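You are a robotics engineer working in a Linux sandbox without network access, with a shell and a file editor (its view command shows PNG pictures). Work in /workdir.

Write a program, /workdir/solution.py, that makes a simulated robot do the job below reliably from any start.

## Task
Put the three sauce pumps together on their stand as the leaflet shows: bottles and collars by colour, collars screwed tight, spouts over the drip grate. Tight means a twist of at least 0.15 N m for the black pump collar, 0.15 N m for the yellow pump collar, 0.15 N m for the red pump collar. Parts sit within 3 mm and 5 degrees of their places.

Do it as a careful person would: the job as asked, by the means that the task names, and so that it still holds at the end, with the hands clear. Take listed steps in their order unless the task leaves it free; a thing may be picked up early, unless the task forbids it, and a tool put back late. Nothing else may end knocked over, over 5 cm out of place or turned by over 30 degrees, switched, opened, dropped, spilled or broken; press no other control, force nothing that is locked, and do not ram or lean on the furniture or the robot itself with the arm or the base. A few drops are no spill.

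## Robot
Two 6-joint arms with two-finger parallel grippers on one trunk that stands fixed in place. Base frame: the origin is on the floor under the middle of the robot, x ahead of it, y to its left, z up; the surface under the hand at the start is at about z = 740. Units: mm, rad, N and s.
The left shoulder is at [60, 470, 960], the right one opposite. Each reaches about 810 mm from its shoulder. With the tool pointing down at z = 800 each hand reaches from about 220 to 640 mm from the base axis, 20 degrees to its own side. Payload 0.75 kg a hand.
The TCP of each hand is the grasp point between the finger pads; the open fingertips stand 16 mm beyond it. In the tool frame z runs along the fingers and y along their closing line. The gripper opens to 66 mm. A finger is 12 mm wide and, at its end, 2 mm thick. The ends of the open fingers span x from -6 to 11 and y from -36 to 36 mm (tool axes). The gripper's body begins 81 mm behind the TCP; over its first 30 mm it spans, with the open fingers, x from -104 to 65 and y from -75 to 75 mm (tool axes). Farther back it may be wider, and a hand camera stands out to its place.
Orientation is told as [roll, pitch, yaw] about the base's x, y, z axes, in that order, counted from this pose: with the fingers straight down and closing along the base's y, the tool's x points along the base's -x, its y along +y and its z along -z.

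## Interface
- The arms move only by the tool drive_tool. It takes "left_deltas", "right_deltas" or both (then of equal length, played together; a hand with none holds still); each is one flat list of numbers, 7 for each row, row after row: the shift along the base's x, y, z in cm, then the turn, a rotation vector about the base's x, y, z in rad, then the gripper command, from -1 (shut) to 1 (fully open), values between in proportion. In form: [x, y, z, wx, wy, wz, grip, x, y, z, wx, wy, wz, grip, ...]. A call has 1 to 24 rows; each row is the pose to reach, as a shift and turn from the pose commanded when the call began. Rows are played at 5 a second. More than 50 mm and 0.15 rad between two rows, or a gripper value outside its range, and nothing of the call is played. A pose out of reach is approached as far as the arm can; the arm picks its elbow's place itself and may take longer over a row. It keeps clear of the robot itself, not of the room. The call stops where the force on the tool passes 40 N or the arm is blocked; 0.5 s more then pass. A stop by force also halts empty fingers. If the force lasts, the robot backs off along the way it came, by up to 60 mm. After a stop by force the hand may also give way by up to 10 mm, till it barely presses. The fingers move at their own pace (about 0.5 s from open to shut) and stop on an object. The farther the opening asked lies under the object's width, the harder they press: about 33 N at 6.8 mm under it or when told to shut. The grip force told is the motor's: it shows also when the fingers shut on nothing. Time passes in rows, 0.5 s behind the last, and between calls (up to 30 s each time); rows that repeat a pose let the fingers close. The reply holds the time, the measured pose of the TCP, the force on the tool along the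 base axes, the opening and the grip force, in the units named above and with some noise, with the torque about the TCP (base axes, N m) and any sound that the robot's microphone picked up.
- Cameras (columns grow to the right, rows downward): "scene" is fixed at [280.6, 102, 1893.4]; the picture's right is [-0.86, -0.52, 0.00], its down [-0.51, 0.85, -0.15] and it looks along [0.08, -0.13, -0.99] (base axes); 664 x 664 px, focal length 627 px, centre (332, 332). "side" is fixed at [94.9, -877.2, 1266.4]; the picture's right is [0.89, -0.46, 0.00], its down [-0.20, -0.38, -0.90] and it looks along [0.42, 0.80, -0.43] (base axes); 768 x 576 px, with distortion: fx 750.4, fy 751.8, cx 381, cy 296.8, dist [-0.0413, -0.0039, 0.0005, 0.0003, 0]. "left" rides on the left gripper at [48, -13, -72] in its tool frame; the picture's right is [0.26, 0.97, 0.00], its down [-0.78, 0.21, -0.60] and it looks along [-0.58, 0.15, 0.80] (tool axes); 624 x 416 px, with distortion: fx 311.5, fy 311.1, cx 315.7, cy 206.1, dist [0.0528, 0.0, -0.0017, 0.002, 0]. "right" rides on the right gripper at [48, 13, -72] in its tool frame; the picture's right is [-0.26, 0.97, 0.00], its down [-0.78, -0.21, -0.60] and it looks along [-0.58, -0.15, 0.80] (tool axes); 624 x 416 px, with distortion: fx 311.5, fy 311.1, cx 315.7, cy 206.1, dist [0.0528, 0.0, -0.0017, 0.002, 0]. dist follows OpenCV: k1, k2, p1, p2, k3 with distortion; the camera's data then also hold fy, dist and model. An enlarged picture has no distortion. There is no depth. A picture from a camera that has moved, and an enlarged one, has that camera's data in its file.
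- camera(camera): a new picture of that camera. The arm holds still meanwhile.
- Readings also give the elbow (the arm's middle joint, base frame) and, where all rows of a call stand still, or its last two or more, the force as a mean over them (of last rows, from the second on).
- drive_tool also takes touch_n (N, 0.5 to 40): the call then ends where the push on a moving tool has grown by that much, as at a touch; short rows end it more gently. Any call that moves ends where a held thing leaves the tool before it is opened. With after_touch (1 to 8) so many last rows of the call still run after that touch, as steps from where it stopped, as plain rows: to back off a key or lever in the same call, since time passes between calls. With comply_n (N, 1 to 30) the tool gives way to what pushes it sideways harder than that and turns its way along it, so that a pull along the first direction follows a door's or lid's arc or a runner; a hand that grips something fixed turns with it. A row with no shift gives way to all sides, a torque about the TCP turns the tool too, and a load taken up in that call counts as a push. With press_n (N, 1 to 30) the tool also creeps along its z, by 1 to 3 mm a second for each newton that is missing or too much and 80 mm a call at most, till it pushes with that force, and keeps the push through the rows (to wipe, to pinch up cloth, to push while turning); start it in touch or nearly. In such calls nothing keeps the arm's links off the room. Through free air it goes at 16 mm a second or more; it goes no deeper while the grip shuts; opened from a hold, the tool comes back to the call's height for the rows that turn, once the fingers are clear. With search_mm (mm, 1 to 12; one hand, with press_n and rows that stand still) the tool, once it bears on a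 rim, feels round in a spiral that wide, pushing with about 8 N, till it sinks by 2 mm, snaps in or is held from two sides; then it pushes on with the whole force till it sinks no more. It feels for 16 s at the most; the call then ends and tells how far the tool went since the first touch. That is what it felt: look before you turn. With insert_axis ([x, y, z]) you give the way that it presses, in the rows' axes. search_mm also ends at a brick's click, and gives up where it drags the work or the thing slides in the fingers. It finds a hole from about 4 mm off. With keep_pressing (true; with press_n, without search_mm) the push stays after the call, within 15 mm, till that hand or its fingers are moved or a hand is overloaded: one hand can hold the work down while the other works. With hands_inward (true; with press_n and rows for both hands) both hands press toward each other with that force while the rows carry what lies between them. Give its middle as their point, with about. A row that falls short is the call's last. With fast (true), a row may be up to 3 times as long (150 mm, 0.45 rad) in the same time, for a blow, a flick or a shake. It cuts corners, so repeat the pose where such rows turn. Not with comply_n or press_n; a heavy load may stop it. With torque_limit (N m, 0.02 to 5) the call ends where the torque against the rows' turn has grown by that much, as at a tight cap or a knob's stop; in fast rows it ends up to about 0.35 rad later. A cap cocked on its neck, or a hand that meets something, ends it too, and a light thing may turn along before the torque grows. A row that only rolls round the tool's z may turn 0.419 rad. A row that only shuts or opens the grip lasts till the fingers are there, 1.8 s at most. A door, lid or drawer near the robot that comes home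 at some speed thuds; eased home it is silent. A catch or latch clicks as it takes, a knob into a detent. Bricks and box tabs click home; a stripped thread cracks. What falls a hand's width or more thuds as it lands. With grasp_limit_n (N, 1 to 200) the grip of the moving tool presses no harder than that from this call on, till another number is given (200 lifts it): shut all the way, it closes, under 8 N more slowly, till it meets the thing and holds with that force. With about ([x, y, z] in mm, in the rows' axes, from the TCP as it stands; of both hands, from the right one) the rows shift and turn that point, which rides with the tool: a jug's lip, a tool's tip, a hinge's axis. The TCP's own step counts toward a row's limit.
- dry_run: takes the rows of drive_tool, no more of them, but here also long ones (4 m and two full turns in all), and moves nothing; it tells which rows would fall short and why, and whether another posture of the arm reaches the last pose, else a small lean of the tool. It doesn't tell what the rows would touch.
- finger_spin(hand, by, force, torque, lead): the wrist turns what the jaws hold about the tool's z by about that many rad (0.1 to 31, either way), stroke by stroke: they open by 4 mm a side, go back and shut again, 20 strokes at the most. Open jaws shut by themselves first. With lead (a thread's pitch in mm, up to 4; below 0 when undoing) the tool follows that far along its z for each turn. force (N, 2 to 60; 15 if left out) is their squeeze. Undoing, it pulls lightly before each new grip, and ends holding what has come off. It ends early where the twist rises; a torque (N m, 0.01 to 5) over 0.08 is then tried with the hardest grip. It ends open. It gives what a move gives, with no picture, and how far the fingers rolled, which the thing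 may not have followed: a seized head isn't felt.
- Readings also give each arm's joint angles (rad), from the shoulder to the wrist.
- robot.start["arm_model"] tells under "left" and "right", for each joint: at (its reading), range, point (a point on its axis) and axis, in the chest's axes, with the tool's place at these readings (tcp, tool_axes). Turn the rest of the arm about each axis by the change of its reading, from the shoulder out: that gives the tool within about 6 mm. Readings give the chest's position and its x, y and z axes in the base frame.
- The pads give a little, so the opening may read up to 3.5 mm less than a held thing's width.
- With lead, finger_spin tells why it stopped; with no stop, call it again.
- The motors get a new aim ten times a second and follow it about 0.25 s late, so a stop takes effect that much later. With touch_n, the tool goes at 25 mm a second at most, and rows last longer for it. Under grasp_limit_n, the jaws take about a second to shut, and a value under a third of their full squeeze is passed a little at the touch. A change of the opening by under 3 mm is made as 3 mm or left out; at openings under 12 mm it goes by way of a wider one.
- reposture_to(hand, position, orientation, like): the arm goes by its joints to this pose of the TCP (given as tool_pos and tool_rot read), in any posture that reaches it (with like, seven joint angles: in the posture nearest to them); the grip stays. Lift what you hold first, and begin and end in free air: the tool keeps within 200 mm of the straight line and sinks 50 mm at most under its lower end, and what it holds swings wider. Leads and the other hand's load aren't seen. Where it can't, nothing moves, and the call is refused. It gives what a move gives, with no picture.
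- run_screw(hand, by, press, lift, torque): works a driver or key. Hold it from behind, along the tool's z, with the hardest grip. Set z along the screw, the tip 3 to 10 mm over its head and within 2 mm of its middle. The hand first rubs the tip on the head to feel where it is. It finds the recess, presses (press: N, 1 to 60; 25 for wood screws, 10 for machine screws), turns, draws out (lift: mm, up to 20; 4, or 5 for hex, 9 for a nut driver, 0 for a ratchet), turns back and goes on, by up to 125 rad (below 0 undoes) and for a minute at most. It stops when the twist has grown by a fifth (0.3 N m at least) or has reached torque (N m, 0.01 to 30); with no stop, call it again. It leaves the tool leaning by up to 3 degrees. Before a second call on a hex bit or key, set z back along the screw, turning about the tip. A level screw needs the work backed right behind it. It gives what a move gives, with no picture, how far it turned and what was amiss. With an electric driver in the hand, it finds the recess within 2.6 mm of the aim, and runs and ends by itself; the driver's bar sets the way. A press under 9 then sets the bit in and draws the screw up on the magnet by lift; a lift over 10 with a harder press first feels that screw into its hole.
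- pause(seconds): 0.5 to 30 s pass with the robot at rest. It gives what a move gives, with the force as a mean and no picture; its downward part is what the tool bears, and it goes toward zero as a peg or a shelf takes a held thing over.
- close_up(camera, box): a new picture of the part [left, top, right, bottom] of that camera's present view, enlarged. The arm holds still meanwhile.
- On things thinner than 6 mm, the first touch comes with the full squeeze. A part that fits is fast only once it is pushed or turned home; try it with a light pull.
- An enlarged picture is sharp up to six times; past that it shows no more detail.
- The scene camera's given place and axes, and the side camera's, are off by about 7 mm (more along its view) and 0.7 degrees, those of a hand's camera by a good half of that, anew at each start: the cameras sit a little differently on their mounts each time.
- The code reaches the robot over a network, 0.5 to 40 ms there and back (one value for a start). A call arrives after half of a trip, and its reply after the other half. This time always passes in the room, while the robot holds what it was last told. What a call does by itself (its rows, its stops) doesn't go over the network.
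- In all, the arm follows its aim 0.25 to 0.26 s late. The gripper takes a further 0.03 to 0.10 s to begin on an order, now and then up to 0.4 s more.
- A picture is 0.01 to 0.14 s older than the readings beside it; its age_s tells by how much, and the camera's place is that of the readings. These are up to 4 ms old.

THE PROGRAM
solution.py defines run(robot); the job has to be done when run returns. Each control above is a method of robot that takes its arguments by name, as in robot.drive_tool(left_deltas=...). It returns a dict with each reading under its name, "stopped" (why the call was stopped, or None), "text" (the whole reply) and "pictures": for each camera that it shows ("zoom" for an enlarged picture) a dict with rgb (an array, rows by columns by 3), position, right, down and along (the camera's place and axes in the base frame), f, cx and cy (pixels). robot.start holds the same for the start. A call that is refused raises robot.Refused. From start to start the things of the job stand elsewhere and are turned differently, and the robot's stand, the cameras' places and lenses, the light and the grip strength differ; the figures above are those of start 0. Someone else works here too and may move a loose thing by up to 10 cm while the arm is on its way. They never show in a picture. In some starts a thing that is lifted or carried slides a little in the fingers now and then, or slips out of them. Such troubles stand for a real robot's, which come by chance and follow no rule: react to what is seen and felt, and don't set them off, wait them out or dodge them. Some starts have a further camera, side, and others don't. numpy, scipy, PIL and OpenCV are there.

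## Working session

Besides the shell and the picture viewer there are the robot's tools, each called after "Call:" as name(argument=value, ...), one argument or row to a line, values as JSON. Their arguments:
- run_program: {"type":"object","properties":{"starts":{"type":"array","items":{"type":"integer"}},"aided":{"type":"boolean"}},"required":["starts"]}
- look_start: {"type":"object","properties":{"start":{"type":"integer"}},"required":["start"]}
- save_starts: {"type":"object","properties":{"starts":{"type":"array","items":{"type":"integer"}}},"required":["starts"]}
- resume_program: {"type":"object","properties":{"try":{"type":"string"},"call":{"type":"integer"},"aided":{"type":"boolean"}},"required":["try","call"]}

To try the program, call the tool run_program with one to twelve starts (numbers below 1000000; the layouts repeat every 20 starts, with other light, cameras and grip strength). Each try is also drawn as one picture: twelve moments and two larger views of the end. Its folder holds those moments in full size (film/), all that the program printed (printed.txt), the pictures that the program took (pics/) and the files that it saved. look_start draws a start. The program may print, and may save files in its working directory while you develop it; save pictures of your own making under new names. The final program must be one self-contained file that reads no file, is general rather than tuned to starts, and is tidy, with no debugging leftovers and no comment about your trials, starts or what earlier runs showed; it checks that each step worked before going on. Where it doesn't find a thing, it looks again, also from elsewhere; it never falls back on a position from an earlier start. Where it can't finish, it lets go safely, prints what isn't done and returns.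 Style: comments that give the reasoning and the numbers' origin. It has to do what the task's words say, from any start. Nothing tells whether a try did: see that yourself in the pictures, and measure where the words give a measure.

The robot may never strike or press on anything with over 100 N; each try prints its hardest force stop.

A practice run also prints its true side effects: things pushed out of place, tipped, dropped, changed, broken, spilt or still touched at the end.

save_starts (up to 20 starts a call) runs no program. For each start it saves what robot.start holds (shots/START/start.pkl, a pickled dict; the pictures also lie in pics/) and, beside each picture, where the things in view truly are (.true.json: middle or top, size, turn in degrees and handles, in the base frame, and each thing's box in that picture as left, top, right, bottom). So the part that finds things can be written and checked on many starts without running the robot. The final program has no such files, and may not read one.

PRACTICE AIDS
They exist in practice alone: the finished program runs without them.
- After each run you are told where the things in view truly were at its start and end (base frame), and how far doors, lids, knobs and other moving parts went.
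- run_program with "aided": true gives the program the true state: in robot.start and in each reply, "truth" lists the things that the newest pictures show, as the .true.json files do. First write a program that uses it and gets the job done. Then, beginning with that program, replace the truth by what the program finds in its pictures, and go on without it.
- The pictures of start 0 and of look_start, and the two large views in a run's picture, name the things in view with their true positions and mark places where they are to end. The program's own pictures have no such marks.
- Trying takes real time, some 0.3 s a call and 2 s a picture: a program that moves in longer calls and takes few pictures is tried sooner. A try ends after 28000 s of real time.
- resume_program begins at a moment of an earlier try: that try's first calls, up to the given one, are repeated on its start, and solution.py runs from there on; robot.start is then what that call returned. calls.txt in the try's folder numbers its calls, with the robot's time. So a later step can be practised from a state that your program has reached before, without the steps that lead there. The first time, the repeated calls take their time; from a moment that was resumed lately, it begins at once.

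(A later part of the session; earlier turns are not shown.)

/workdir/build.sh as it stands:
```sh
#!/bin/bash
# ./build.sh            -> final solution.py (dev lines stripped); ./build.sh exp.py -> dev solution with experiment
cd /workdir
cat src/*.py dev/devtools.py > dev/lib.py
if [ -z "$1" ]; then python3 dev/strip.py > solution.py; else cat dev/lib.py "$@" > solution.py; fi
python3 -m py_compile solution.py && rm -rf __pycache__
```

```bash
cd /workdir; cat src/j_job.py; cat dev/p5.py dev/case.py dev/j1.py dev/devtools.py
```

```text
# ---------------------------------------------------------------------------
# Screwing the collars, turning the spouts, and the job as a whole
# ---------------------------------------------------------------------------

ROLL = np.eye(6)[5]
TIGHT = 0.3  # N m as read: the 0.15 asked for, and as much again for the wrist's friction and the noise
STEPS = [(GUTTER, None), (GRATE, None), *itertools.product((BOTTLE, BARREL, SPRING, COLLAR, HEAD), POCKETS)]


def plumb(arm, point, roll, lean=0.0):
    """The posture that has the fingertips about a point, from straight above or pointed outward by so much."""
    R = rotation(np.cross(unit((point - arm.base) * [1, 1, 0]), Z) * lean) @ DOWN
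    return np.r_[posture(arm.base, pose(point - R[:, 2] * TIP[2], R))[:5], roll]


class Job(Fitter):
    def nearer_arm(self, point, opening):
        """The arm to turn something there; the other one makes room."""
        arm = min(self.arms.values(), key=lambda arm: norm((point - arm.base_at_stand)[:2]))
        arm.base, arm.opening = arm.base_at_stand, opening
        self.planner.park(self.planner.other(arm))
        return arm

    # -- the collars ---------------------------------------------------------

    def stroke(self, arm):
        """Roll the wrist through its range, following the thread down. It tells whether the collar
        came tight. Fingers that slip for long walk off the collar, so once the twist rises it goes
        by single rows; wrist, pads and bottle take up one such row with about 0.4 N m."""
        width, rising = arm.width, False
        while arm.q[5] < 2.3:
            step = 0.13 * (ROLL + np.linalg.solve(jacobian(arm.q), np.r_[Z * -PITCH / (2 * np.pi), 0, 0, 0]))
            if rising:
                arm.drive([arm.motors + arm.lag + 0.1 * ROLL] * 3)
            else:
                with contextlib.suppress(Trouble):
                    arm.drive(list(arm.motors + arm.lag + np.arange(1, 11)[:, None] * step), torque_limit=0.15)
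            twist = arm.reply[arm.hand + "_torque"][2]
            note("   turn", rising, round(arm.q[5], 2), twist, arm.lag[5:], arm.width, bool(arm.reply["stopped"]))
            if arm.width < width - 2:
                raise Trouble("the fingers slipped off the collar")
            if rising and twist > TIGHT:
                return True
            rising = bool(arm.reply["stopped"]) or twist > 0.16
        return False

    def screw(self, collar):
        """Screw a collar down that lies on its neck, looking at it before each stroke. One that lies
        cocked is levelled by fingers that close softly along its lean; then it drops onto the thread."""
        seat, hosts = self.world.seat(COLLAR, collar.pump), self.hosts(COLLAR, collar.pump)
        neck, tight, levellings = seat[:3, 3], False, 0
        arm = self.nearer_arm(neck, 54)
        self.planner.travel(arm, plumb(arm, neck + Z * (THREAD + 27), -2.6))
        for _ in range(10):
            pictures = self.pictures_of(collar, [(arm, None)], hosts, neck, neck, 55)
            T, score = self.locate(collar, pictures, *[(guess, [1.2, 1.2, 3], 3.3) for guess in (collar.T, shifted(seat, Z * THREAD))])
            note("check", "collar", round(score, 2), gap(seat, T) * [1, 1, 1, 57, 57, 57])
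            if score < 0.25:
                if not collar.turned:
                    collar.lose()
                raise Trouble(f"the {collar.name} is not on its neck")
            collar.T, height, cocked = T, T[2, 3] - neck[2], angle(T[:3, 2], Z) > 0.13
            # A look from above tells the height to a few mm only; the turns that it took count too.
            if tight and height < (5.5 if collar.turned > 9 else 2.5):
                collar.T, collar.done = seat, True
                return
            levellings += cocked
            if levellings > 2 and not collar.turned:
                collar.loose_at(T)
                raise Trouble(f"the {collar.name} lies cocked on its neck")
            roll = -2.6 + cocked * ((heading(arm.tool[:3, 1]) - heading(T[:3, 2]) + arm.q[5] + 2.6) % np.pi)
            arm.roll(roll)
            arm.close_in(forward(arm.base, plumb(arm, neck + Z * (np.clip(height, 0, THREAD + 3) + 7), roll)), stride=3)
            arm.grip(0, grasp_limit_n=3 if cocked else 17)
            tight = not cocked and 34 < arm.width < 38.2 and self.stroke(arm)
            collar.turned += (arm.q[5] - roll) * (arm.q[5] > roll + 0.1)
            arm.grip(54, grasp_limit_n=200)
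            arm.rise(20)
            arm.make_sure()
        raise Trouble(f"the {collar.name} does not screw down")

    # -- the heads -----------------------------------------------------------

    def spout_turn(self, head):
        """The turn that brings a spout over the grate: the short way, unless another head is in that.
        The scene camera finds the cap first, and then the spout on its round about it."""
        seat = self.world.seat(HEAD, head.pump)
        self.planner.park(*self.arms.values())
        picture = self.scene.picture(apply(seat, Z * 53), 85)
        T = fit(CAP, seat, [picture], freedom([3, 3, 0.1], 0.001))
        T = max((T @ pose(R=rz(a)) for a in np.arange(0, 2 * np.pi, 0.01)), key=lambda each: picture.agreement(SPOUT, each, [(CAP, T)]))
        T = polish(HEAD.shape, T, [picture], freedom([1, 1, 0.1], [0.03, 0.03, 0.02]))
        score, short = picture.agreement(SPOUT, T, [(CAP, T)]), wrap(heading(seat[:3, 0]) - heading(T[:3, 0]))
        note("check", "head", "spout", round(score, 2), round(np.degrees(short), 1))
        show("spout", [picture], [(HEAD.shape, T)])
        if score < 0.25:
            head.lose()
            raise Trouble(f"there is no head on the {head.pump} pump")
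        head.T = seat @ pose(R=rz(-short))
        heads = [(part.shape, part.T) for part in self.world.parts if part.fitted and part.kind is HEAD and part is not head]
        free = all(clearance([(head.shape, seat @ pose(R=rz(-a)))], heads, 3) >= 3 for a in np.linspace(0, short, 25)[:-2])
        return short if free or abs(short) < 0.5 else short - np.sign(short) * 2 * np.pi

    def aim_spout(self, head):
        """The head turns freely, so a light grip on its cap does, and the hand may lean a little where
        the arm would else be stretched."""
        seat, hosts = self.world.seat(HEAD, head.pump), self.hosts(HEAD, head.pump)
        cap = apply(seat, Z * 48)
        for _ in range(6):
            by = np.clip(self.spout_turn(head), -2.5, 2.5)
            if abs(by) < rad(1.8):
                head.done = True
                return
            arm = self.nearer_arm(cap, 50)
            lean = np.clip((norm((cap - arm.base)[:2]) - 550) / 200, 0, 0.13)
            roll = by / 2 + wrap(heading(forward(0, plumb(arm, cap, 0, lean))[:3, 1]) - heading(head.T[:3, 0]) - by / 2, np.pi)
            self.planner.travel(arm, plumb(arm, cap + Z * 22, roll, lean))
            T, score = self.locate(head, self.pictures_of(head, [(arm, None)], hosts, seat[:3, 3], cap, 70), (head.T, [1.2, 1.2, 3], 1.5))
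            high = (T - seat)[2, 3] * (score > 0.25)
            arm.close_in(forward(arm.base, plumb(arm, cap + Z * high, roll, lean)), stride=3)
            arm.grip(0, grasp_limit_n=6)
            note("  cap", round(score, 2), round(high, 1), arm.width, round(lean, 2))
            if 23 < arm.width < 28:
                arm.roll(arm.q[5] - by)
                head.T = turn_about(cap, rz(by)) @ head.T
            arm.grip(50, grasp_limit_n=200)
            arm.rise(25)
        raise Trouble(f"the spout of the {head.pump} pump does not stay over the grate")

    # -- the whole -----------------------------------------------------------

    def open_steps(self):
        parts = [(kind, pump, self.world and self.world.fitted(kind, pump)) for kind, pump in STEPS]
        return [(kind, pump) for kind, pump, part in parts if not (part and part.done)]

    def advance(self, kind, pump):
        """Do what comes next for this place."""
        part, holder = self.world.fitted(kind, pump), next((arm for arm in self.arms.values() if arm.load), None)
        if holder and holder.load.kind is kind and not part:
            self.insert(holder, pump)
        elif holder:
            self.put_aside(holder)
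        elif not part:
            if STEPS.index((kind, pump)) <= 2:  # the first bottle ends all drawing
                self.place_stand()
            self.fetch(kind, pump)
        elif kind is COLLAR:
            self.screw(part)
        else:
            self.aim_spout(part)

    def fit_part(self, kind, pump):
        for _ in range(8):
            if (kind, pump) not in self.open_steps():
                return
            self.advance(kind, pump)
        raise Trouble(f"the {kind.name} cannot be brought to its place")

    def free_hands(self, keep):
        """After a mishap: let go of what is fixed or gone, and set a part down unless it is to be kept."""
        for arm in self.arms.values():
            arm.read(self.robot.pause(seconds=0.5))
            if arm.load and arm.width < 2.5:
                arm.load.T = arm.carried
                arm.load.lose()
                arm.load = None
            if arm.load and arm.load.kind is STAND:
                self.let_go(arm)
            elif arm.load:
                self.lift(arm)
                if not keep:
                    self.put_aside(arm)
            elif arm.opening < 5:
                arm.grip(min(arm.width + 14, OPEN), grasp_limit_n=200)
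                self.draw_back(arm)

    def persist(self, action, *arguments):
        """Try an action again after each mishap. What is held is first kept, then kept while stock
        is taken, and the third time set down to be taken anew."""
        for attempt in range(16):
            try:
                if self.world:
                    self.planner.mishaps = attempt
                if self.world and attempt:
                    self.free_hands(keep=attempt % 3)
                    if attempt % 3 != 1 or not any(arm.load for arm in self.arms.values()):
                        self.survey()
                return action(*arguments)
            except Exception as error:
                print(f"{action.__name__}: {error}")
                note("TROUBLE", action.__name__, error)
        raise Trouble("it went wrong time after time")

    def review(self):
        """A head may have been turned while its neighbour was fitted."""
        for pump in POCKETS:
            head = self.world.fitted(HEAD, pump)
            if head and abs(self.spout_turn(head)) > rad(2.5):
                head.done = False

    def do(self):
        for action in self.prepare, self.take_stock, self.place_stand:
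            self.persist(action)
            checkpoint(self, action.__name__)
        for _ in range(3):
            for kind, pump in self.open_steps():
                self.persist(self.fit_part, kind, pump)
                checkpoint(self, f"{kind.name}-{pump}")
            self.persist(self.review)
            if not self.open_steps():
                return

    def leave(self):
        for attempt in range(3):
                self.free_hands(keep=False)
                return self.planner.park(*self.arms.values())


def run(robot):
    job = Job(robot)
    try:
        job.do()
    except Trouble as trouble:
        print(f"Giving up: {trouble}.")
    job.leave()
    left = [kind.name + f" ({pump} pump)" * bool(pump) for kind, pump in job.open_steps()]
    print("Not done: " + ", ".join(left) if left else "The three pumps are together on their stand.")
"""kinematic dry run: p5.py mode layouts...   mode: 0 as is, s<dx>,<dy> stand moved, r<seed> random part moves"""
from off import *
import multiprocessing as mp, time, types, io, traceback
LOG=[]
def follow(self,corners,pace=1,opening=None,**o):
    self.motors=corners[-1]-self.offsets; self.lag=np.zeros(6); self.moves=getattr(self,'moves',0)+1
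    if not self.load: self.width=self.opening
def close_in(self,T,*a,**k):
    p=self.line(T)
    if p is None: raise Trouble('close_in out of reach')
    follow(self,p); return 0.0
def grip(self,opening,**o): self.opening=opening; self.width=opening if opening else getattr(self,'want',10)-1
Arm.follow=follow; Arm.close_in=close_in; Arm.grip=grip; Arm.make_sure=lambda s:None; Arm.nudge=lambda *a,**k:None
Arm.read=lambda s,r:None
Arm.picture=lambda s,*a:types.SimpleNamespace(eye=(s.tool@s.mount)[:3,3],hand=s.hand,move=lambda M:None)
def together(m):
    for a,c in m.items(): follow(a,c)
lib.follow_together=together
World.identify=lambda s,t,p,o:(0.5,t.T); World.tie=lambda s,t,T:(np.zeros(3),0.5); lib.matched=lambda k,T,*a:(0.5,T); lib.show=lambda *a:None; lib.checkpoint=lambda *a,**k:None
def note(*w):
    if w[0]=='TROUBLE': LOG.append(f'!{w[2]}' if isinstance(w[2],Trouble) else traceback.format_exc())
    if w[0]=='stand to': LOG.append(f'stand{np.round(w[2][:2]).astype(int).tolist()}{w[4] or ""}')
lib.note=note
def survey(s):
    s.planner.park(*s.arms.values())
    for t in s.world.things:
        if t.lost: t.lost=False; t.T=shifted(t.T,Z*(TABLE-lowest(t.shape,t.T))) if lowest(t.shape,t.T)<TABLE+3 else t.T
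Job.survey=survey; Job.recheck=lambda *a:None
take0=Job.take
def take(s,plan,p):
    plan.arm.want=plan.width; take0(s,plan,p); LOG.append('askew') if norm(gap(plan.entry,plan.grasp)[3:])>.1 else 0; s.costs.append((round(float(plan.cost),1),plan.thing.name))
Job.take=take
reg0=Job.regrasp
def regrasp(s,part,*a,**k): LOG.append('regrasp '+part.name); reg0(s,part,*a,**k)
Job.regrasp=regrasp
draw0=Job.draw_stand
def draw(s,T): LOG.append('leg'); draw0(s,T)
Job.draw_stand=draw
Job.registered=lambda s,l,*a:-l.tool[2,2]>0.3
def put_in(s,arm,lookers,pump,seat,foot):
    part=arm.load; kind=part.kind
    if len(lookers)<2: LOG.append(f'{len(lookers)} lookers for {part.name}')
    for l,q in lookers:
        if q is not None:
            try: s.planner.travel(l,q)
            except NoWay as e: LOG.append(f'noway looker {part.name}')
    arm.close_in(shifted(seat,Z*(kind.mouth-kind.entry))@arm.grasp)
    s.let_go(arm); part.T=seat; s.accept(part,pump,seat)
Job.put_in=put_in
def screw(s,c):
    neck=s.world.seat(COLLAR,c.pump)[:3,3]; arm=s.nearer_arm(neck,54); s.planner.travel(arm,plumb(arm,neck+Z*33,-2.6))
    for roll in (-2.6,0,2.3):
        q=plumb(arm,neck+Z*7,roll)
        if not workable(q,-0.03): raise Trouble('screw reach')
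    c.done=True
Job.screw=screw
def aim(s,h): h.T=s.world.seat(HEAD,h.pump); h.done=True
Job.aim_spout=aim
def look_around(s,t): raise Trouble('not found '+t.name)
Job.look_around=look_around
def moved(w,t,d):
    T=shifted(t.T,np.r_[d,0])
    if t is not w.stand: T=w.rested(t,T,np.r_[apply(T,t.shape.middle)[:2],1e5])
    ok=clearance([(t.shape,T)],w.shapes(t),0,0)>-1.3 and lowest(t.shape,T)<TABLE+10 and apply(inverse(w.front)@T,t.shape.middle)[0]>25
    if ok: t.T=T
    return ok
def one(arg):
    mode,L=arg; LOG.clear(); job,_=state(LAYOUTS[L],999); w=job.world; job.costs=[]; job.robot=types.SimpleNamespace(pause=lambda **k:None); t0=time.process_time()
    if os.path.exists(f'/workdir/dev/surv/surv{L}.pkl'):
        for t,(T,g,sc) in zip(w.things,pickle.load(open(f'/workdir/dev/surv/surv{L}.pkl','rb'))): t.T,t.guesses,t.score=T,g,sc
    truth=load(f'/workdir/runs/{LAYOUTS[L]}/tiles.pkl')['truth']; off=(np.subtract([i for i in truth if i['name']=='sauce stand'][0]['centre'],w.stand.middle))*[1,1,0]
    for t in w.parts:
        c=[i for i in truth if i['name']==truthname(t)]
        if t.T is None or not c: continue
        i=min(c,key=lambda i:norm(np.subtract(i['centre'],t.middle)[:2])); T=t.T
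        if norm(np.subtract(i['centre'],t.middle)[:2])>35: continue
        if i['tilt']<3 or (t.kind is SPRING and i['tilt']>177):
            T=pose(R=frame(Z,T[:3,0])); t.T=shifted(T,np.subtract(i['centre'],off)-apply(T,t.shape.middle))
        elif t.kind is SPRING and abs(i['tilt']-90)<5:
            T=levelled(t.kind,pose(R=frame(T[:3,2]*[1,1,0],Z))); t.T=shifted(T,np.subtract(i['centre'],off)-apply(T,t.shape.middle))
    for h,a in job.arms.items(): a.width=a.opening=OPEN; follow(a,[parked(h)])
    if mode[0]=='s':
        if not moved(w,w.stand,[float(x) for x in mode[1:].split(',')]): return f'{L} -'
    if mode[0]=='r':
        g=np.random.default_rng([int(mode[1:]),L])
        for t in w.parts:
            if t.T is not None and g.random()<0.5: any(moved(w,t,g.uniform(50,100)*rz(g.uniform(0,6.3))[:2,0]) for _ in range(10))
    head=f'{L} stand {w.stand.T[:2,3].round()} {np.degrees(heading(w.stand.T[:3,0])):.0f}'
    def tries(f,*a):
        for k in range(2):
            try:
                job.planner.mishaps=k
                if k: job.free_hands(keep=k%3); job.survey()
                return f(*a) or True
            except Exception as e: note('TROUBLE',0,e)
    ok=tries(job.place_stand)
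    for kind,pump in STEPS*(mode[0]!='s')*bool(ok):
        if not tries(job.fit_part,kind,pump):
            LOG.append(f'FAILED {kind.name} {pump}')
            for a in job.arms.values(): a.load=None
            p=[p for p in w.parts if p.kind is kind and not p.fitted and p.colour in(None,pump)][0]
            pickle.dump([(t.T,t.fitted,t.pump) for t in w.things],open(f'/tmp/case_{mode}_{L}_{kind.name}_{pump}.pkl','wb'))
            if p.T is not None: LOG.append(f'at {p.middle.round()} {p.T[:3,2]}')
            p.T=w.seat(kind,pump); p.fitted=p.done=True; p.pump=pump
    short=[k+(f' x{n}' if n>1 else '') for k,n in ((k,len(list(g))) for k,g in itertools.groupby(LOG))]
    return f"{head} {time.process_time()-t0:.0f}s reach {job.reach_to_necks(w.stand.T):.0f} {sorted(job.costs)[-2:]} "+'; '.join(short)
if __name__=='__main__':
    with mp.Pool(2) as p:
        for s in p.imap(one,[(m,int(a)) for m in sys.argv[1].split('/') for a in sys.argv[2:] or range(20)]): print(s,flush=True)
from p5 import *
def case(name):
    _,mode,L,kind,pump=name.split('_'); job,_=state(LAYOUTS[int(L)],999); w=job.world
    for t,(T,f,p) in zip(w.things,pickle.load(open(f'/tmp/{name}.pkl','rb'))): t.T,t.fitted,t.pump=T,f,p; t.done=f
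    for h,a in job.arms.items(): a.width=a.opening=OPEN; follow(a,[parked(h)])
    K=[k for k in KINDS if k.name==kind][0]; pump=None if pump=='None' else pump
    return job,K,pump,[p for p in w.parts if p.kind is K and not p.fitted and p.colour in(None,pump)]
def run(robot):
    job,_=begin(robot)
    try: job.do()
    except Trouble as t: note('GIVEUP',t)
    job.leave(); note('END',[(k.name,p) for k,p in job.open_steps()]); verdict(job)


# ---- dev only ----
import pickle, time, os, sys
class Rec:
    """Wraps the robot: logs calls, times and truth."""
    def __init__(self, robot):
        self._r=robot; self.start=robot.start; self.Refused=robot.Refused; self.n=0; self.log=open('trace.txt','a'); self.t=robot.start.get('t',0); self.truth=robot.start.get('truth')
    def __getattr__(self,name):
        f=getattr(self._r,name)
        def call(**kw):
            self.n+=1
            r=f(**kw)
            self.t=r.get('t',self.t)
            if r.get('truth'): self.truth=r['truth']
            extra=[l for l in r['text'].split('\n') if not l.startswith(('left_','right_','t:','chest','left joints allow','right joints allow'))]
            opts={k:(v if not k.endswith('deltas') else len(v)//7) for k,v in kw.items() if k not in('box','like','orientation')}
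            hs=[h for h in SIDE if h+'_deltas' in kw or kw.get('hand')==h]
            st=' '.join(f"{h[0]}:{r[h+'_tool_pos']} F{r[h+'_wrist_force']} w{r[h+'_width']}" for h in hs if h+'_tool_pos' in r)
            self.log.write(f"#{self.n} t{self.t} {name} {opts} {st} {r['stopped'] or ''} {extra if name not in ('camera','close_up') else ''}\n"); self.log.flush()
            return r
        return call
def plain(o):
    if isinstance(o,Picture): return {'__pic__':{k:plain(v) for k,v in o.__dict__.items() if k in ('T','focal','centre','rgb','size','motors','tool','hand','width','hands')}}
    if isinstance(o,dict): return {k:plain(v) for k,v in o.items()}
    if isinstance(o,(list,tuple)): return [plain(v) for v in o]
    return o
def unplain(o):
    if isinstance(o,dict) and '__pic__' in o:
        p=Picture.__new__(Picture); p.__dict__.update(o['__pic__']); p.blockers=[]; p.stripes={}; p.known=[]; p.covered=[]; p.white=None
        if hasattr(p,'K'): p.focal=p.K[0,0]; p.centre=p.K[:2,2]-.5+(.5*p.focal/311.5 if hasattr(p,'hand') else 0)
        if hasattr(p,'tool'): p.blockers=fingers(p.tool,p.width)
        return p
    if isinstance(o,dict): return {k:unplain(v) for k,v in o.items()}
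    if isinstance(o,list): return [unplain(v) for v in o]
    return o
def save(name,obj):
    pickle.dump(plain(obj),open(name+'.pkl','wb'))
def load(f): return unplain(pickle.load(open(f,'rb')))
def cal_state(scene,arms): return dict(scene=scene.whole.T,**{h:(a.offsets,a.mount,a.told_mount) for h,a in arms.items()})
np.set_printoptions(precision=2,suppress=True,linewidth=170)

_log=None; _shown=0; _robot=None
def note(*words):
    global _log
    if _log is None: _log=open('log.txt','a')
    print(f"[{_robot.n if _robot else 0} t{_robot.t if _robot else 0:.0f} c{time.process_time():.0f}]",*words,file=_log,flush=True)
def drawn(P,items,count=900):
    im=np.uint8(255*(P.rgb/255)**.8)
    for k,(s,T) in enumerate(items):
        pts,_=P.outline(s,T,[o for j,o in enumerate(items) if j!=k],count if k==0 else count//2)
        for u in P.pixels(pts): im[int(np.clip(round(u[1]),0,im.shape[0]-1)),int(np.clip(round(u[0]),0,im.shape[1]-1))]=(0,255,0) if k==0 else (0,200,255)
    return im
def show(name,pictures,shapes):
    global _shown
    _shown+=1; os.makedirs('show',exist_ok=True); tag=f'show/{_robot.n if _robot else 0:04d}_{name}'
    cv2.imwrite(tag+'.jpg',np.hstack([drawn(P,shapes) for P in pictures])[:,:,::-1],[cv2.IMWRITE_JPEG_QUALITY,90])
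    pickle.dump(dict(pics=[(cv2.imencode('.png',P.rgb)[1],P.focal,P.centre,P.T,[(ALLSHAPES.index(s),T) for s,T in P.blockers]) for P in pictures],
                     shapes=[(ALLSHAPES.index(s),T) for s,T in shapes if s in ALLSHAPES],
                     world=[(ALLSHAPES.index(s),T) for s,T in _robot.job.world.shapes()] if _robot else []),open(tag+'.pkl','wb'))
KINDS=[STAND,GUTTER,GRATE,BOTTLE,BARREL,SPRING,COLLAR,HEAD,BOARD,RACK,LEAFLET]
ALLSHAPES=[k.shape for k in KINDS]+FINGERS+[PALM,ARM_TUBE]+[k.landmark for k in KINDS]+[FLANGE]
def unshow(f):
    d=pickle.load(open(f,'rb')); g=lambda l:[(ALLSHAPES[i],T) for i,T in l]
    return [Picture(cv2.imdecode(b,1),f,c,T,g(bl)) for b,f,c,T,bl in d['pics']],g(d['shapes']),g(d['world'])
def checkpoint(job,name,**extra):
    w=job.world; os.makedirs('state',exist_ok=True)
    arms={h:{k:(w.things.index(v) if isinstance(v,Thing) else v) for k,v in a.__dict__.items() if k not in('robot','lens','reply')} for h,a in job.arms.items()}
    things=[{k:(bool(v) if k=='view' else v) for k,v in t.__dict__.items() if k not in('kind','shape')} for t in w.things]
    lens={h:(a.lens.focal,a.lens.centre,a.lens.size) for h,a in job.arms.items()}
    W=job.scene.whole
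    pickle.dump(dict(arms=arms,things=things,lens=lens,front=w.front,scene=(W.focal,W.centre,W.size,W.T),extra=extra,truth=_robot.truth),open(f'state/{_robot.n:04d}_{name}.pkl','wb'))
    note('CHECKPOINT',name,_robot.n)
def restore(robot,f):
    d=pickle.load(open(f,'rb')); job=Job.__new__(Job); job.robot=robot
    blank=lambda f,c,size,T: Picture(np.zeros((size[1],size[0],3),np.uint8),f,c,T)
    job.scene=SceneCamera.__new__(SceneCamera); job.scene.robot=robot; job.scene.whole=blank(*d['scene'])
    job.world=w=World(job.scene,d['things'][0]['T']); w.front=d['front']; w.stood=d['things'][1]['T']
    for t,s in zip(w.things,d['things']):
        t.__dict__.update({k:v for k,v in s.items() if k!='tint'})
        if 'turned' not in s:
            t.done=t.fitted and (t.kind is not HEAD or s.get('done',False))
            if not s.get('view'): t.score=0
    job.arms={}
    for h,s in d['arms'].items():
        a=job.arms[h]=Arm.__new__(Arm); a.__dict__.update(s); a.robot=robot; a.sure=s.get('sure',False); a.way=s.get('way',np.zeros(6)); a.held=s.get('held',0.0); a.lens=blank(*d['lens'][h],np.eye(4))
        a.load=None if a.load is None else w.things[a.load]
    job.planner=Planner(w,job.arms)
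    return job,d['extra']
def begin(robot,state=None):
    global _robot
    _robot=robot=Rec(robot)
    if state:
        robot.n=int(os.path.basename(state)[:4]); job,extra=restore(robot,state)
    else: job,extra=Job(robot),{}
    robot.job=job
    return job,extra

_note=note
def verdict(job):
    r=job.robot.camera(camera='scene')
    if r.get('truth'): pickle.dump(r['truth'],open('end.pkl','wb'))
def note(*words):
    if words and words[0]=='TROUBLE':
        import traceback
        if not isinstance(words[2],Trouble): words+=(traceback.format_exc(),)
        else: words+=([f.name for f in traceback.extract_tb(words[2].__traceback__)][1:],)
    if words and words[0] in('sight','check') and _robot and _robot.truth:
        w=_robot.job.world; t={}
        S=[i for i in _robot.truth if i['name']=='sauce stand']
        key=words[1].split()[-1]
        if S: _robot.S=S[0]
        S=getattr(_robot,'S',None)
        if S:
            near=[i for i in _robot.truth if key in i['name'] and norm(np.subtract(i['centre'],S['centre'])[:2])<150]
            words+=('TRUE',[(np.round(rz(-rad(S['yaw']))@(np.subtract(i['centre'],[*S['centre'][:2],740])),1).tolist(),i['yaw']-S['yaw'],i['tilt']) for i in near],)
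    _note(*words)
```

```bash
cd /workdir; cat src/d_arm.py; cat dev/off.py dev/lv.py
```

```text
# ---------------------------------------------------------------------------
# Moving an arm
# ---------------------------------------------------------------------------

OPEN = 66.0
TRACE = []


class Arm:
    """One arm. Poses given to it and told by it are true ones: the calibration supplies the
    offsets between the motors' readings and the links, and the place of the hand's camera.
    What error is left is put down to the shoulder's place, and corrected at each close look."""

    def __init__(self, robot, hand):
        self.robot, self.hand = robot, hand
        self.base = self.base_at_stand = SHOULDER[hand]
        self.offsets = np.zeros(6)
        self.read(robot.start)
        self.lag = np.zeros(6)  # command minus reading, joint by joint,
        self.sure = 0           # and for how many more calls that may be trusted
        self.way = np.zeros(6)  # the side to which each joint's play is taken up
        self.opening = OPEN     # the opening asked for
        self.load = None        # the thing in the fingers,
        self.grasp = None       # the tool's pose in its frame,
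        self.held = 0.0         # and the opening read on it
        self.lens = Picture.of(robot.start["pictures"][hand], told_pose(robot.start["pictures"][hand]))
        self.told_mount = inverse(forward(self.base, self.motors)) @ self.lens.T
        self.mount = self.told_mount
        self.aim = np.zeros(6), np.eye(3)  # a posture, and the turn that its last picture needed

    def read(self, reply):
        """The tool's place is told more finely than the joints, so the two are merged."""
        hand = self.hand
        q = np.array(reply[hand + "_joint angles"], float)[[0, 1, 3, 4, 5, 6]] * MIRROR[hand]
        told = pose(reply[hand + "_tool_pos"], Rotation.from_euler("xyz", reply[hand + "_tool_rot"]).as_matrix() @ DOWN)
        self.motors = self.motors_for(told, q)
        self.width = reply[hand + "_width"]
        self.reply = reply

    def motors_for(self, told, q):
        weight = np.r_[[10.0] * 3, [1000.0] * 3]  # one over the steps of 0.1 mm and 1 mrad
        A = np.vstack([jacobian(q) * weight[:, None], 300 * np.eye(6)])
        b = np.r_[gap(forward(SHOULDER[self.hand], q), told) * weight, np.zeros(6)]
        return q + np.linalg.lstsq(A, b, rcond=None)[0]

    @property
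    def q(self):
        return self.motors + self.offsets

    @property
    def tool(self):
        return forward(self.base, self.q)

    @property
    def carried(self):
        return self.tool @ inverse(self.grasp)

    def body(self, q=None, opening=None):
        """The shapes and poses of the forearm, the gripper and its load."""
        forearm, tool = links(self.base, self.q if q is None else q)
        load = [(self.load.shape, tool @ inverse(self.grasp))] if self.load else []
        return [(ARM_TUBE, forearm), *gripper(tool, self.width if opening is None else opening), *load]

    def play(self, q):
        """By how much the command leads a joint that has moved backward and forward, as measured
        with small steps in many postures. The shoulder's share grows with the reach that it bears."""
        reach = norm(apply(forward(0, q), Z * -100)[:2])
        return np.array([[-3, -5 - 0.081 * reach, -12.5, -2, -4, -2.5], [3, 5.5 - 0.0195 * reach, 0, 2.5, 1, 3]]) / 1000

    def commands(self, path):
        """The motor commands that take the links through these joint vectors. A row that taking
        up the play would make too long (50 mm, 0.15 rad) is split."""
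        lag, before, out = self.lag, self.q, [self.motors + self.lag]
        for q in path:
            back, ahead = self.play(q)
            # A step of under 1.5 mrad does not call for all of the play to be taken up.
            share = np.clip(np.abs(q - before) / 0.0015, 0, 1) ** 2
            lag = lag + share * (np.where(q > before, ahead, back) - lag)
            command, before = q - self.offsets + lag, q
            step = gap(forward(0, out[-1]), forward(0, command))
            out += list(np.linspace(out[-1], command, 2 + int(max(norm(step[:3]) / 47, norm(step[3:]) / 0.14)))[1:])
        return out[1:]

    def rows(self, commands):
        start = forward(0, self.motors + self.lag)
        steps = [gap(start, forward(0, q)) for q in commands]
        return [float(v) for step in steps for v in (*step[:3] / 10, *step[3:], np.clip(2 * self.opening / OPEN - 1, -1, 1))]

    def played(self, reply, last_command):
        """Book a call. Where it ended early, the command rests about where the arm does."""
        self.read(reply)
        if reply["stopped"] or "out of reach" in reply["text"] or np.abs(last_command - self.motors).max() > 0.15:
            self.lag, self.sure = np.zeros(6), 0
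        else:
            self.lag, self.sure = last_command - self.motors, max(self.sure - 1, 0)

    def make_sure(self):
        """Rows count from the command, which no reading tells, and so their small errors add up.
        A move to a given pose fixes it. In free air only."""
        if not self.sure:
            command = self.motors + self.lag
            told = forward(SHOULDER[self.hand], command)
            with contextlib.suppress(self.robot.Refused):
                reply = self.robot.reposture_to(hand=self.hand, position=told[:3, 3].tolist(),
                                                orientation=Rotation.from_matrix(told[:3, :3] @ DOWN).as_euler("xyz").tolist(),
                                                like=np.insert(self.motors * MIRROR[self.hand], 2, 0).tolist())
                self.sure = 30
                note("  resync", self.hand, np.subtract(reply[self.hand + "_tool_pos"], self.reply[self.hand + "_tool_pos"]), self.lag * 1000)
                self.played(reply, command)

    def drive(self, commands, opening=None, **options):
        """Play motor commands in calls of up to 24 rows."""
        self.opening = self.opening if opening is None else opening
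        for first in range(0, len(commands), 24):
            part = commands[first:first + 24]
            reply = self.robot.drive_tool(**{self.hand + "_deltas": self.rows(part)}, **options)
            self.played(reply, part[-1])
            self.heed(reply)

    def heed(self, reply):
        if self.load and self.width < self.held - 2.5:
            self.held = self.width
            raise Trouble(f"the {self.load.name} has slipped: the fingers are at {self.width} mm")
        if reply["stopped"] or "out of reach" in reply["text"]:
            raise Trouble(reply["stopped"] or f"the {self.hand} arm fell short")

    def spaced(self, corners, pace=1.0):
        """Joint vectors along these corners, spaced for rows: at most 38 mm and 0.11 rad, which
        leaves room under the limits for the play to be taken up, and with shorter steps at both
        ends so that the soft arm does not swing."""
        dense = [self.q]
        for q in corners:
            dense += list(np.linspace(dense[-1], q, 2 + int(np.abs(q - dense[-1]).max() / 0.1))[1:])
        tools = [forward(0, q) for q in dense]
        length = [0.0]
        for i in range(1, len(dense)):
            step = gap(tools[i - 1], tools[i])
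            length.append(length[-1] + 1e-9 + max(norm(step[:3]) / 38, norm(step[3:]) / 0.11,
                                                  np.abs(dense[i] - dense[i - 1]).max() / 0.22) / pace)
        total = length[-1]
        if total < 0.4:
            return [dense[-1]]
        middle = np.linspace(0, total, 1 + int(np.ceil(total)))
        at = np.r_[middle[1] * 0.35, middle[1:-1], total - middle[1] * 0.35, total]
        return list(np.column_stack([np.interp(at, length, column) for column in np.transpose(dense)]))

    def follow(self, corners, pace=1.0, opening=None, **options):
        path = [self.q, *self.spaced(corners, pace)]
        self.way = np.sign(path[-1] - path[-2]) * (np.abs(path[-1] - path[-2]) > 0.001)
        self.drive(self.commands(path[1:]), opening, **options)

    def line(self, T, start=None):
        """Joint vectors along the straight way to T; None where the arm cannot follow it."""
        q = self.q if start is None else start
        origin = forward(self.base, q)
        step = gap(origin, T)
        count = 1 + int(max(norm(step[:3]) / 15, norm(step[3:]) / 0.1))
        path = []
        for i in range(1, count + 1):
            before, q = q, posture_near(self.base, nudged(origin, step * i / count), q)
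            if not workable(q, -0.03) or np.abs(q - before).max() > 0.6:
                return None
            path.append(q)
        return path

    def straight(self, T, pace=1.0, opening=None, **options):
        path = self.line(T)
        if path is None:
            raise Trouble(f"the {self.hand} arm cannot go straight to {np.round(T[:3, 3])}")
        self.follow(path, pace, opening, **options)

    def nudge(self, step, rows=1, then=(), opening=None, **options):
        """Move the command by a small step, and then to these shifts from there, leaving the play
        as it is taken up."""
        command = self.motors + self.lag
        steps = [np.multiply(step, k / rows) for k in range(1, rows + 1)] + [step + np.r_[shift, 0, 0, 0] for shift in then]
        path = [posture_near(0, nudged(forward(0, command), step), command) for step in steps]
        if np.isnan(path).any():
            raise Trouble(f"the {self.hand} arm is at the end of its reach")
        self.drive(path, opening, **options)

    def rise(self, height):
        """Up by the shoulder alone, which the arm can do even at the end of its reach."""
        self.follow([self.q - np.eye(6)[1] * height / norm((self.tool[:3, 3] - self.base)[:2])], pace=0.4)

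    def roll(self, to):
        """Turn the last joint alone, for which a row may be 0.419 rad long."""
        command, by = self.motors + self.lag, to - self.q[5]
        self.drive([command + np.eye(6)[5] * a for a in np.linspace(0, by, 2 + int(abs(by) / 0.4))[1:]])

    @property
    def lead(self):
        """The step from the reading to the command; against something, it is what presses."""
        return gap(forward(0, self.motors), forward(0, self.motors + self.lag))

    @property
    def pressing(self):
        """How far (mm) the command leads the tool beyond the joints' play; each mm presses with about 2 N."""
        return jacobian(self.q)[:3] @ (self.lag - np.clip(self.lag, *self.play(self.q)))

    @property
    def borne(self):
        return self.reply[self.hand + "_wrist_force"][2]

    def inch(self, shift, point, way, stride):
        """A small step of a point of the tool: this shift, and a stride along the way. Turning
        the shoulder or the elbow back jolts the tool, so the stride is varied to avoid that.
        A joint that must turn back has most of its play taken up first."""
        weight = np.r_[1, 1, 1, 100, 100, 100]
        J = jacobian(self.q, point) * weight[:, None]
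        strides = stride * np.array([1, 1.3, 0.7, 1.6, 2])
        steps = (shift + np.outer(strides, np.r_[way, 0, 0, 0])) * weight @ np.linalg.solve(J.T @ J + 10 * np.eye(6), J.T).T
        turnings = (np.sign(steps) != self.way) & (np.abs(steps) * norm(J, axis=0) > 0.2)
        best = (turnings @ [0, 3, 1, 0, 0, 0]).argmin()
        step, turning, (back, ahead) = steps[best], turnings[best], self.play(self.q)
        change = step + turning * 0.85 * (np.where(step > 0, ahead, back) - self.lag)
        self.way = np.where(turning, np.sign(step), self.way)
        rows = 1 + int(norm(J @ change) / 12)
        self.drive(list(self.motors + self.lag + np.linspace(0, 1, rows + 1)[1:, None] * change))

    def close_in(self, T, point=(0, 0, 0), way=-Z, stride=2.5, touch=0.0):
        """Inch along a way till the tool is at T, steering a point of it onto the line that leads there.
        Each call is carried out to about 0.4 mm, anew every time, so only part of a miss is corrected.
        It ends early where something holds the tool back, and tells how far was left to go. The play
        is uncertain by 4 mm, so that is heeded sooner in the last stretch (touch), where it is expected.
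        Near its base the arm is stiff, and the force tells sooner; friction reads as up to 7 N of it."""
        limit = 7 + np.clip(self.pressing @ way, 0, 8)
        for step in range(60):
            miss = gap(self.tool @ pose(point), T @ pose(point))
            left = miss[:3] @ way
            TRACE.append(np.r_[-miss, self.q, self.lag, self.way, self.borne, self.pressing @ way])
            if left < 0.7 or self.pressing @ way > (3 if left < touch else limit) or (step and self.borne > 14):
                break
            aside, turn = miss[:3] - left * way, miss[3:] * np.clip(norm(miss[3:]) / 0.015, 0, 0.7)
            self.inch(np.r_[aside * np.clip(norm(aside) / 1.5, 0.5, 0.85), turn], point, way, min(left, stride))
        return left

    def grip(self, opening, **options):
        self.drive([self.motors + self.lag], opening, **options)

    def picture(self, centre=None, half=None):
        """The hand camera's whole view, or an enlargement that shows half (mm) about a point."""
        self.lens.T = self.tool @ self.mount
        shot = self.robot.close_up(camera=self.hand, box=self.lens.box(centre, half))["pictures"]["zoom"]
        # The arm creeps a little between calls; the picture's own pose tells where it was.
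        motors = self.motors_for(told_pose(shot) @ inverse(self.told_mount), self.motors)
        self.lag, self.motors = self.lag + self.motors - motors, motors
        picture = Picture.of(shot, self.tool @ self.mount, fingers(self.tool, self.width))
        picture.motors, picture.hand = motors, self.hand
        return picture


def follow_together(moves):
    """Both arms go through their joint vectors at once; moves maps each arm to its corners."""
    plans = {arm: arm.commands(arm.spaced(corners)) for arm, corners in moves.items()}
    count = max(map(len, plans.values())) + 1
    plans = {arm: plan + plan[-1:] * (count - len(plan)) for arm, plan in plans.items()}
    for first in range(0, count, 24):
        parts = {arm: plan[first:first + 24] for arm, plan in plans.items()}
        reply = next(iter(moves)).robot.drive_tool(**{arm.hand + "_deltas": arm.rows(part) for arm, part in parts.items()})
        for arm, part in parts.items():
            arm.played(reply, part[-1])
        for arm in parts:
            arm.heed(reply)


def parked(hand):
    """Folded and turned outward, where the arm hides nothing on the table from the scene camera."""
    return np.array([1.3 * SIDE[hand], -0.4, 1.95, 0.0, 1.59, 0.0])
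import sys,glob; sys.path.insert(0,'/workdir/dev')
from lib import *
import lib
lib.note=lambda *a:None
def state(run,call):
    fs=sorted(glob.glob(f'/workdir/runs/{run}/state/*.pkl')); f=[f for f in fs if int(os.path.basename(f)[:4])<=call][-1]
    job,e=restore(None,f); job.truth=pickle.load(open(f,'rb'))['truth']; return job,e
def topview(job,extra=(),name='/workdir/pics/a.png',lo=(150,-650),hi=(900,700),s=1.0):
    im=np.full((int((hi[0]-lo[0])*s),int((hi[1]-lo[1])*s),3),255,np.uint8)
    for k,(sh,T) in enumerate([*job.world.shapes(),*extra]):
        for h in sh.hulls:
            p=apply(T,h.points); px=np.int32(np.c_[hi[1]-p[:,1],hi[0]-p[:,0]]*s)
            cv2.polylines(im,[cv2.convexHull(px)],True,(0,0,0) if k<len(job.world.shapes()) else (0,0,255))
    cv2.imwrite(name,im)
LAYOUTS=[f'050_start{40+k}' for k in range(10)]+[f'049_start{30+k}' for k in range(10)]
def truthname(t): return {'stand':'sauce stand','gutter':'drip gutter','grate':'drip grate','bottle':f'{t.colour} sauce bottle','collar':f'{t.colour} pump collar'}.get(t.kind.name,'pump '+t.kind.name)
def compare(job,truth):
    out=[]
    w=job.world; off=None
    for t in [w.stand,*w.parts]:
        c=[i for i in truth if i['name']==truthname(t)]
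        if t.T is None: out.append((t.name,'lost')); continue
        if not c: continue
        i=min(c,key=lambda i:norm(np.subtract(i['centre'],t.middle)[:2])); d=np.subtract(i['centre'],t.middle); tilt=np.degrees(angle(t.T[:3,2],Z))
        if t.kind is SPRING: tilt=min(tilt,180-tilt); i=dict(i,tilt=min(i['tilt'],180-i['tilt']))
        if norm(d[:2])>22 or abs(d[2])>7 or abs(tilt-i['tilt'])>14: out.append((t.name,np.round(d).tolist(),round(tilt),i['tilt'],round(float(t.score),2)))
    return out
LOOKS=[f'051_start{k}' for k in (60,61,62,65,67,69,73,74,75,77)]
def unpack(p):
    b,f,c,T,bl=p; return Picture(cv2.imdecode(b,1),f,c,T.copy(),[(ALLSHAPES[i],M) for i,M in bl])
def looks(run):
    job,_=state(run,999); d=pickle.load(open(f'/workdir/runs/{run}/looks.pkl','rb')); return job,d
def tile(ims,cols,size=(312,208),name='/workdir/pics/a.png'):
    ims=[cv2.resize(i if i.ndim==3 else np.dstack([i]*3),size,interpolation=cv2.INTER_AREA) for i in ims]
    while len(ims)%cols: ims.append(0*ims[0])
    cv2.imwrite(name,np.vstack([np.hstack(ims[k:k+cols]) for k in range(0,len(ims),cols)])[:,:,::-1])
import sys; sys.path.insert(0,'/workdir/dev')
from off import *
ims=[]
for L in map(int,sys.argv[1:]):
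    r=LAYOUTS[L]; job,_=state(r,999); d=load(f'runs/{r}/tiles.pkl'); w=job.world
    for t,(T,g,sc) in zip(w.things,pickle.load(open(f'/workdir/dev/surv/surv{L}.pkl','rb'))): t.T,t.guesses,t.score=T,g,sc
    v=from_above(d['tiles'],np.array([200,-600.]),np.array([860,640.]),0.8); im=v.rgb.copy()
    for s,T in w.shapes(w.leaflet):
        for u in v.pixels(v.outline(s,T,[],300)[0]).astype(int): im[u[1],u[0]]=(0,255,0)
    ims.append(im); print(L,compare(job,d['truth']))
tile(ims,2,(900,480))
```

```bash
cd /workdir; ./build.sh dev/j1.py; (timeout 560 python3 dev/p5.py 0 > /tmp/p5_0.txt 2>&1); cat /tmp/p5_0.txt
```

```text
0 stand [507.   9.] -91 49s reach 554 [(4.3, 'head'), (5.3, 'head')] stand[-150, -30]['head']; regrasp head; leg
1 stand [454.  19.] -9 41s reach 551 [(2.9, 'barrel'), (3.5, 'head')] stand[-70, 60]; leg; regrasp grate; regrasp barrel
2 stand [479. -15.] -104 26s reach 553 [(2.2, 'black bottle'), (2.5, 'barrel')] stand[-110, -10]; leg
3 stand [498. -21.] -91 30s reach 555 [(3.8, 'barrel'), (3.9, 'barrel')] stand[-130, 50]['head']; regrasp head; leg
4 stand [517.  93.] -178 24s reach 554 [(4.3, 'barrel'), (4.6, 'head')] stand[-100, 70]; leg; regrasp barrel
5 stand [505. -24.] -91 28s reach 560 [(2.6, 'barrel'), (3.2, 'barrel')] stand[-120, 60]; leg; regrasp barrel
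6 stand [481. -16.] 17 44s reach 557 [(2.8, 'head'), (5.2, 'head')] stand[-80, 60]; leg; regrasp head
7 stand [462.  91.] -22 39s reach 554 [(4.6, 'barrel'), (5.1, 'barrel')] stand[-50, 50]; leg; regrasp barrel; askew; regrasp barrel; askew
8 stand [509.  39.] -97 6s reach 645 [] stand[-120, 10]['grate']; regrasp grate; !no hand can take the grate as it lies; stand[-120, 10]['grate']; regrasp grate; !no hand can take the grate as it lies
9 stand [504.  36.] -90 11s reach 642 [(3.0, 'head')] stand[-120, 10]['head', 'spring']; regrasp head; regrasp spring; !no hand can take the spring as it lies; stand[-120, 10]['spring']; regrasp spring; !no hand can take the spring as it lies
10 stand [440.  44.] -124 32s reach 558 [(3.1, 'barrel'), (4.7, 'barrel')] stand[-50, 10]; leg; regrasp barrel x2; !no hand can take the barrel as it lies; regrasp barrel; !no hand can take the barrel as it lies; FAILED barrel red; at [ 604. -256.  757.] [0.06 0.99 0.1 ]
11 stand [502. -10.] -90 35s reach 552 [(3.5, 'barrel'), (3.5, 'head')] stand[-140, 40]; leg
12 stand [491. -10.] 23 73s reach 551 [(4.0, 'head'), (6.7, 'head')] stand[-100, 40]; leg; regrasp barrel x2; regrasp head
13 stand [532.  97.] -92 39s reach 561 [(2.0, 'head'), (3.4, 'yellow bottle')] stand[-160, 10]; leg; regrasp yellow bottle; askew; regrasp barrel; !no hand can take the barrel as it lies; regrasp barrel; !no hand can take the barrel as it lies; FAILED barrel yellow; at [ 672. -122.  754.] [ 1.   -0.07 -0.  ]; regrasp barrel; !no hand can take the barrel as it lies; regrasp barrel; !no hand can take the barrel as it lies; FAILED barrel red; at [ 710. -269.  750.] [-0.05  1.    0.08]
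14 stand [533. -40.] 171 34s reach 561 [(2.4, 'black bottle'), (2.8, 'barrel')] stand[-80, -70]; leg; regrasp gutter x8; !the gutter cannot be brought to its place; regrasp gutter x8; !the gutter cannot be brought to its place; FAILED gutter None; at [520. 460. 749.] [0. 0. 1.]; regrasp black bottle; regrasp barrel; regrasp black collar
15 stand [504. -14.] -90 29s reach 555 [(3.7, 'head'), (3.9, 'head')] stand[-120, -30]['head']; regrasp head; leg
16 stand [496. -78.] -15 36s reach 568 [(3.5, 'red bottle'), (3.6, 'barrel')] stand[-80, -60]; leg; regrasp gutter x2; askew; regrasp grate; regrasp red bottle; regrasp barrel x2; !no hand can take the barrel as it lies; regrasp barrel; !no hand can take the barrel as it lies; FAILED barrel red; at [ 746. -383.  750.] [-0.3   0.95  0.07]
17 stand [478. -16.] -92 52s reach 554 [(4.9, 'barrel'), (4.9, 'barrel')] stand[-100, -20]; leg; regrasp barrel x2; askew; regrasp spring; !no hand can take the spring as it lies; regrasp spring; !no hand can take the spring as it lies; FAILED spring red; at [ 502. -195.  759.] [0. 0. 1.]
18 stand [486.  15.] 18 46s reach 558 [(1.9, 'black bottle'), (5.1, 'head')] stand[-80, 30]; leg; regrasp black bottle x8; !the bottle cannot be brought to its place; regrasp black bottle x8; !the bottle cannot be brought to its place; FAILED bottle black; at [670. 460. 768.] [ 0.66 -0.75 -0.  ]; regrasp barrel
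19 stand [417. 151.] -35 50s reach 561 [(4.4, 'barrel'), (6.0, 'barrel')] regrasp barrel x2; !no hand can take the barrel as it lies; regrasp barrel; !no hand can take the barrel as it lies; FAILED barrel yellow; at [635. -34. 749.] [ 0.15 -0.98  0.1 ]; regrasp barrel; askew; regrasp spring; askew; regrasp head; !no hand can take the head as it lies; regrasp head; !no hand can take the head as it lies; FAILED head red; at [485. -58. 755.] [0.24 0.96 0.14]
```

```bash
cd /workdir; python3 dev/lv.py 8 9 10 13; cp pics/a.png pics/b.png; python3 dev/lv.py 16 17 19 14
```

```text
8 [('spring', [6.0, -3.0, 1.0], 56, 0, 0.73)]
9 [('spring', [-5.0, 3.0, 0.0], 51, 0, 0.88), ('spring', [-5.0, 3.0, 0.0], 54, 0, 0.78)]
10 [('spring', [-7.0, -1.0, 2.0], 67, 0, 0.88), ('spring', [-7.0, -0.0, 1.0], 58, 0, 0.85), ('spring', [-8.0, -3.0, 0.0], 50, 0, 0.87)]
13 [('head', [12.0, -24.0, -46.0], 83, 34, 0.4), ('spring', [-1.0, 3.0, 5.0], 88, 0, 0.86), ('spring', [-2.0, 1.0, 2.0], 67, 0, 0.85)]
16 [('spring', [-4.0, 6.0, 4.0], 81, 0, 0.96), ('spring', [-4.0, 7.0, 3.0], 78, 0, 0.84), ('spring', [-4.0, 6.0, 4.0], 84, 0, 0.83)]
17 [('spring', [3.0, 1.0, 4.0], 81, 0, 0.9), ('spring', [2.0, 0.0, 3.0], 75, 0, 0.91), ('spring', [5.0, -6.0, -13.0], 77, 0, 0.75)]
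19 [('spring', [3.0, -0.0, 1.0], 56, 0, 0.89), ('spring', [3.0, -1.0, 2.0], 71, 0, 0.89)]
14 [('spring', [-7.0, 5.0, -0.0], 43, 0, 0.8)]
```

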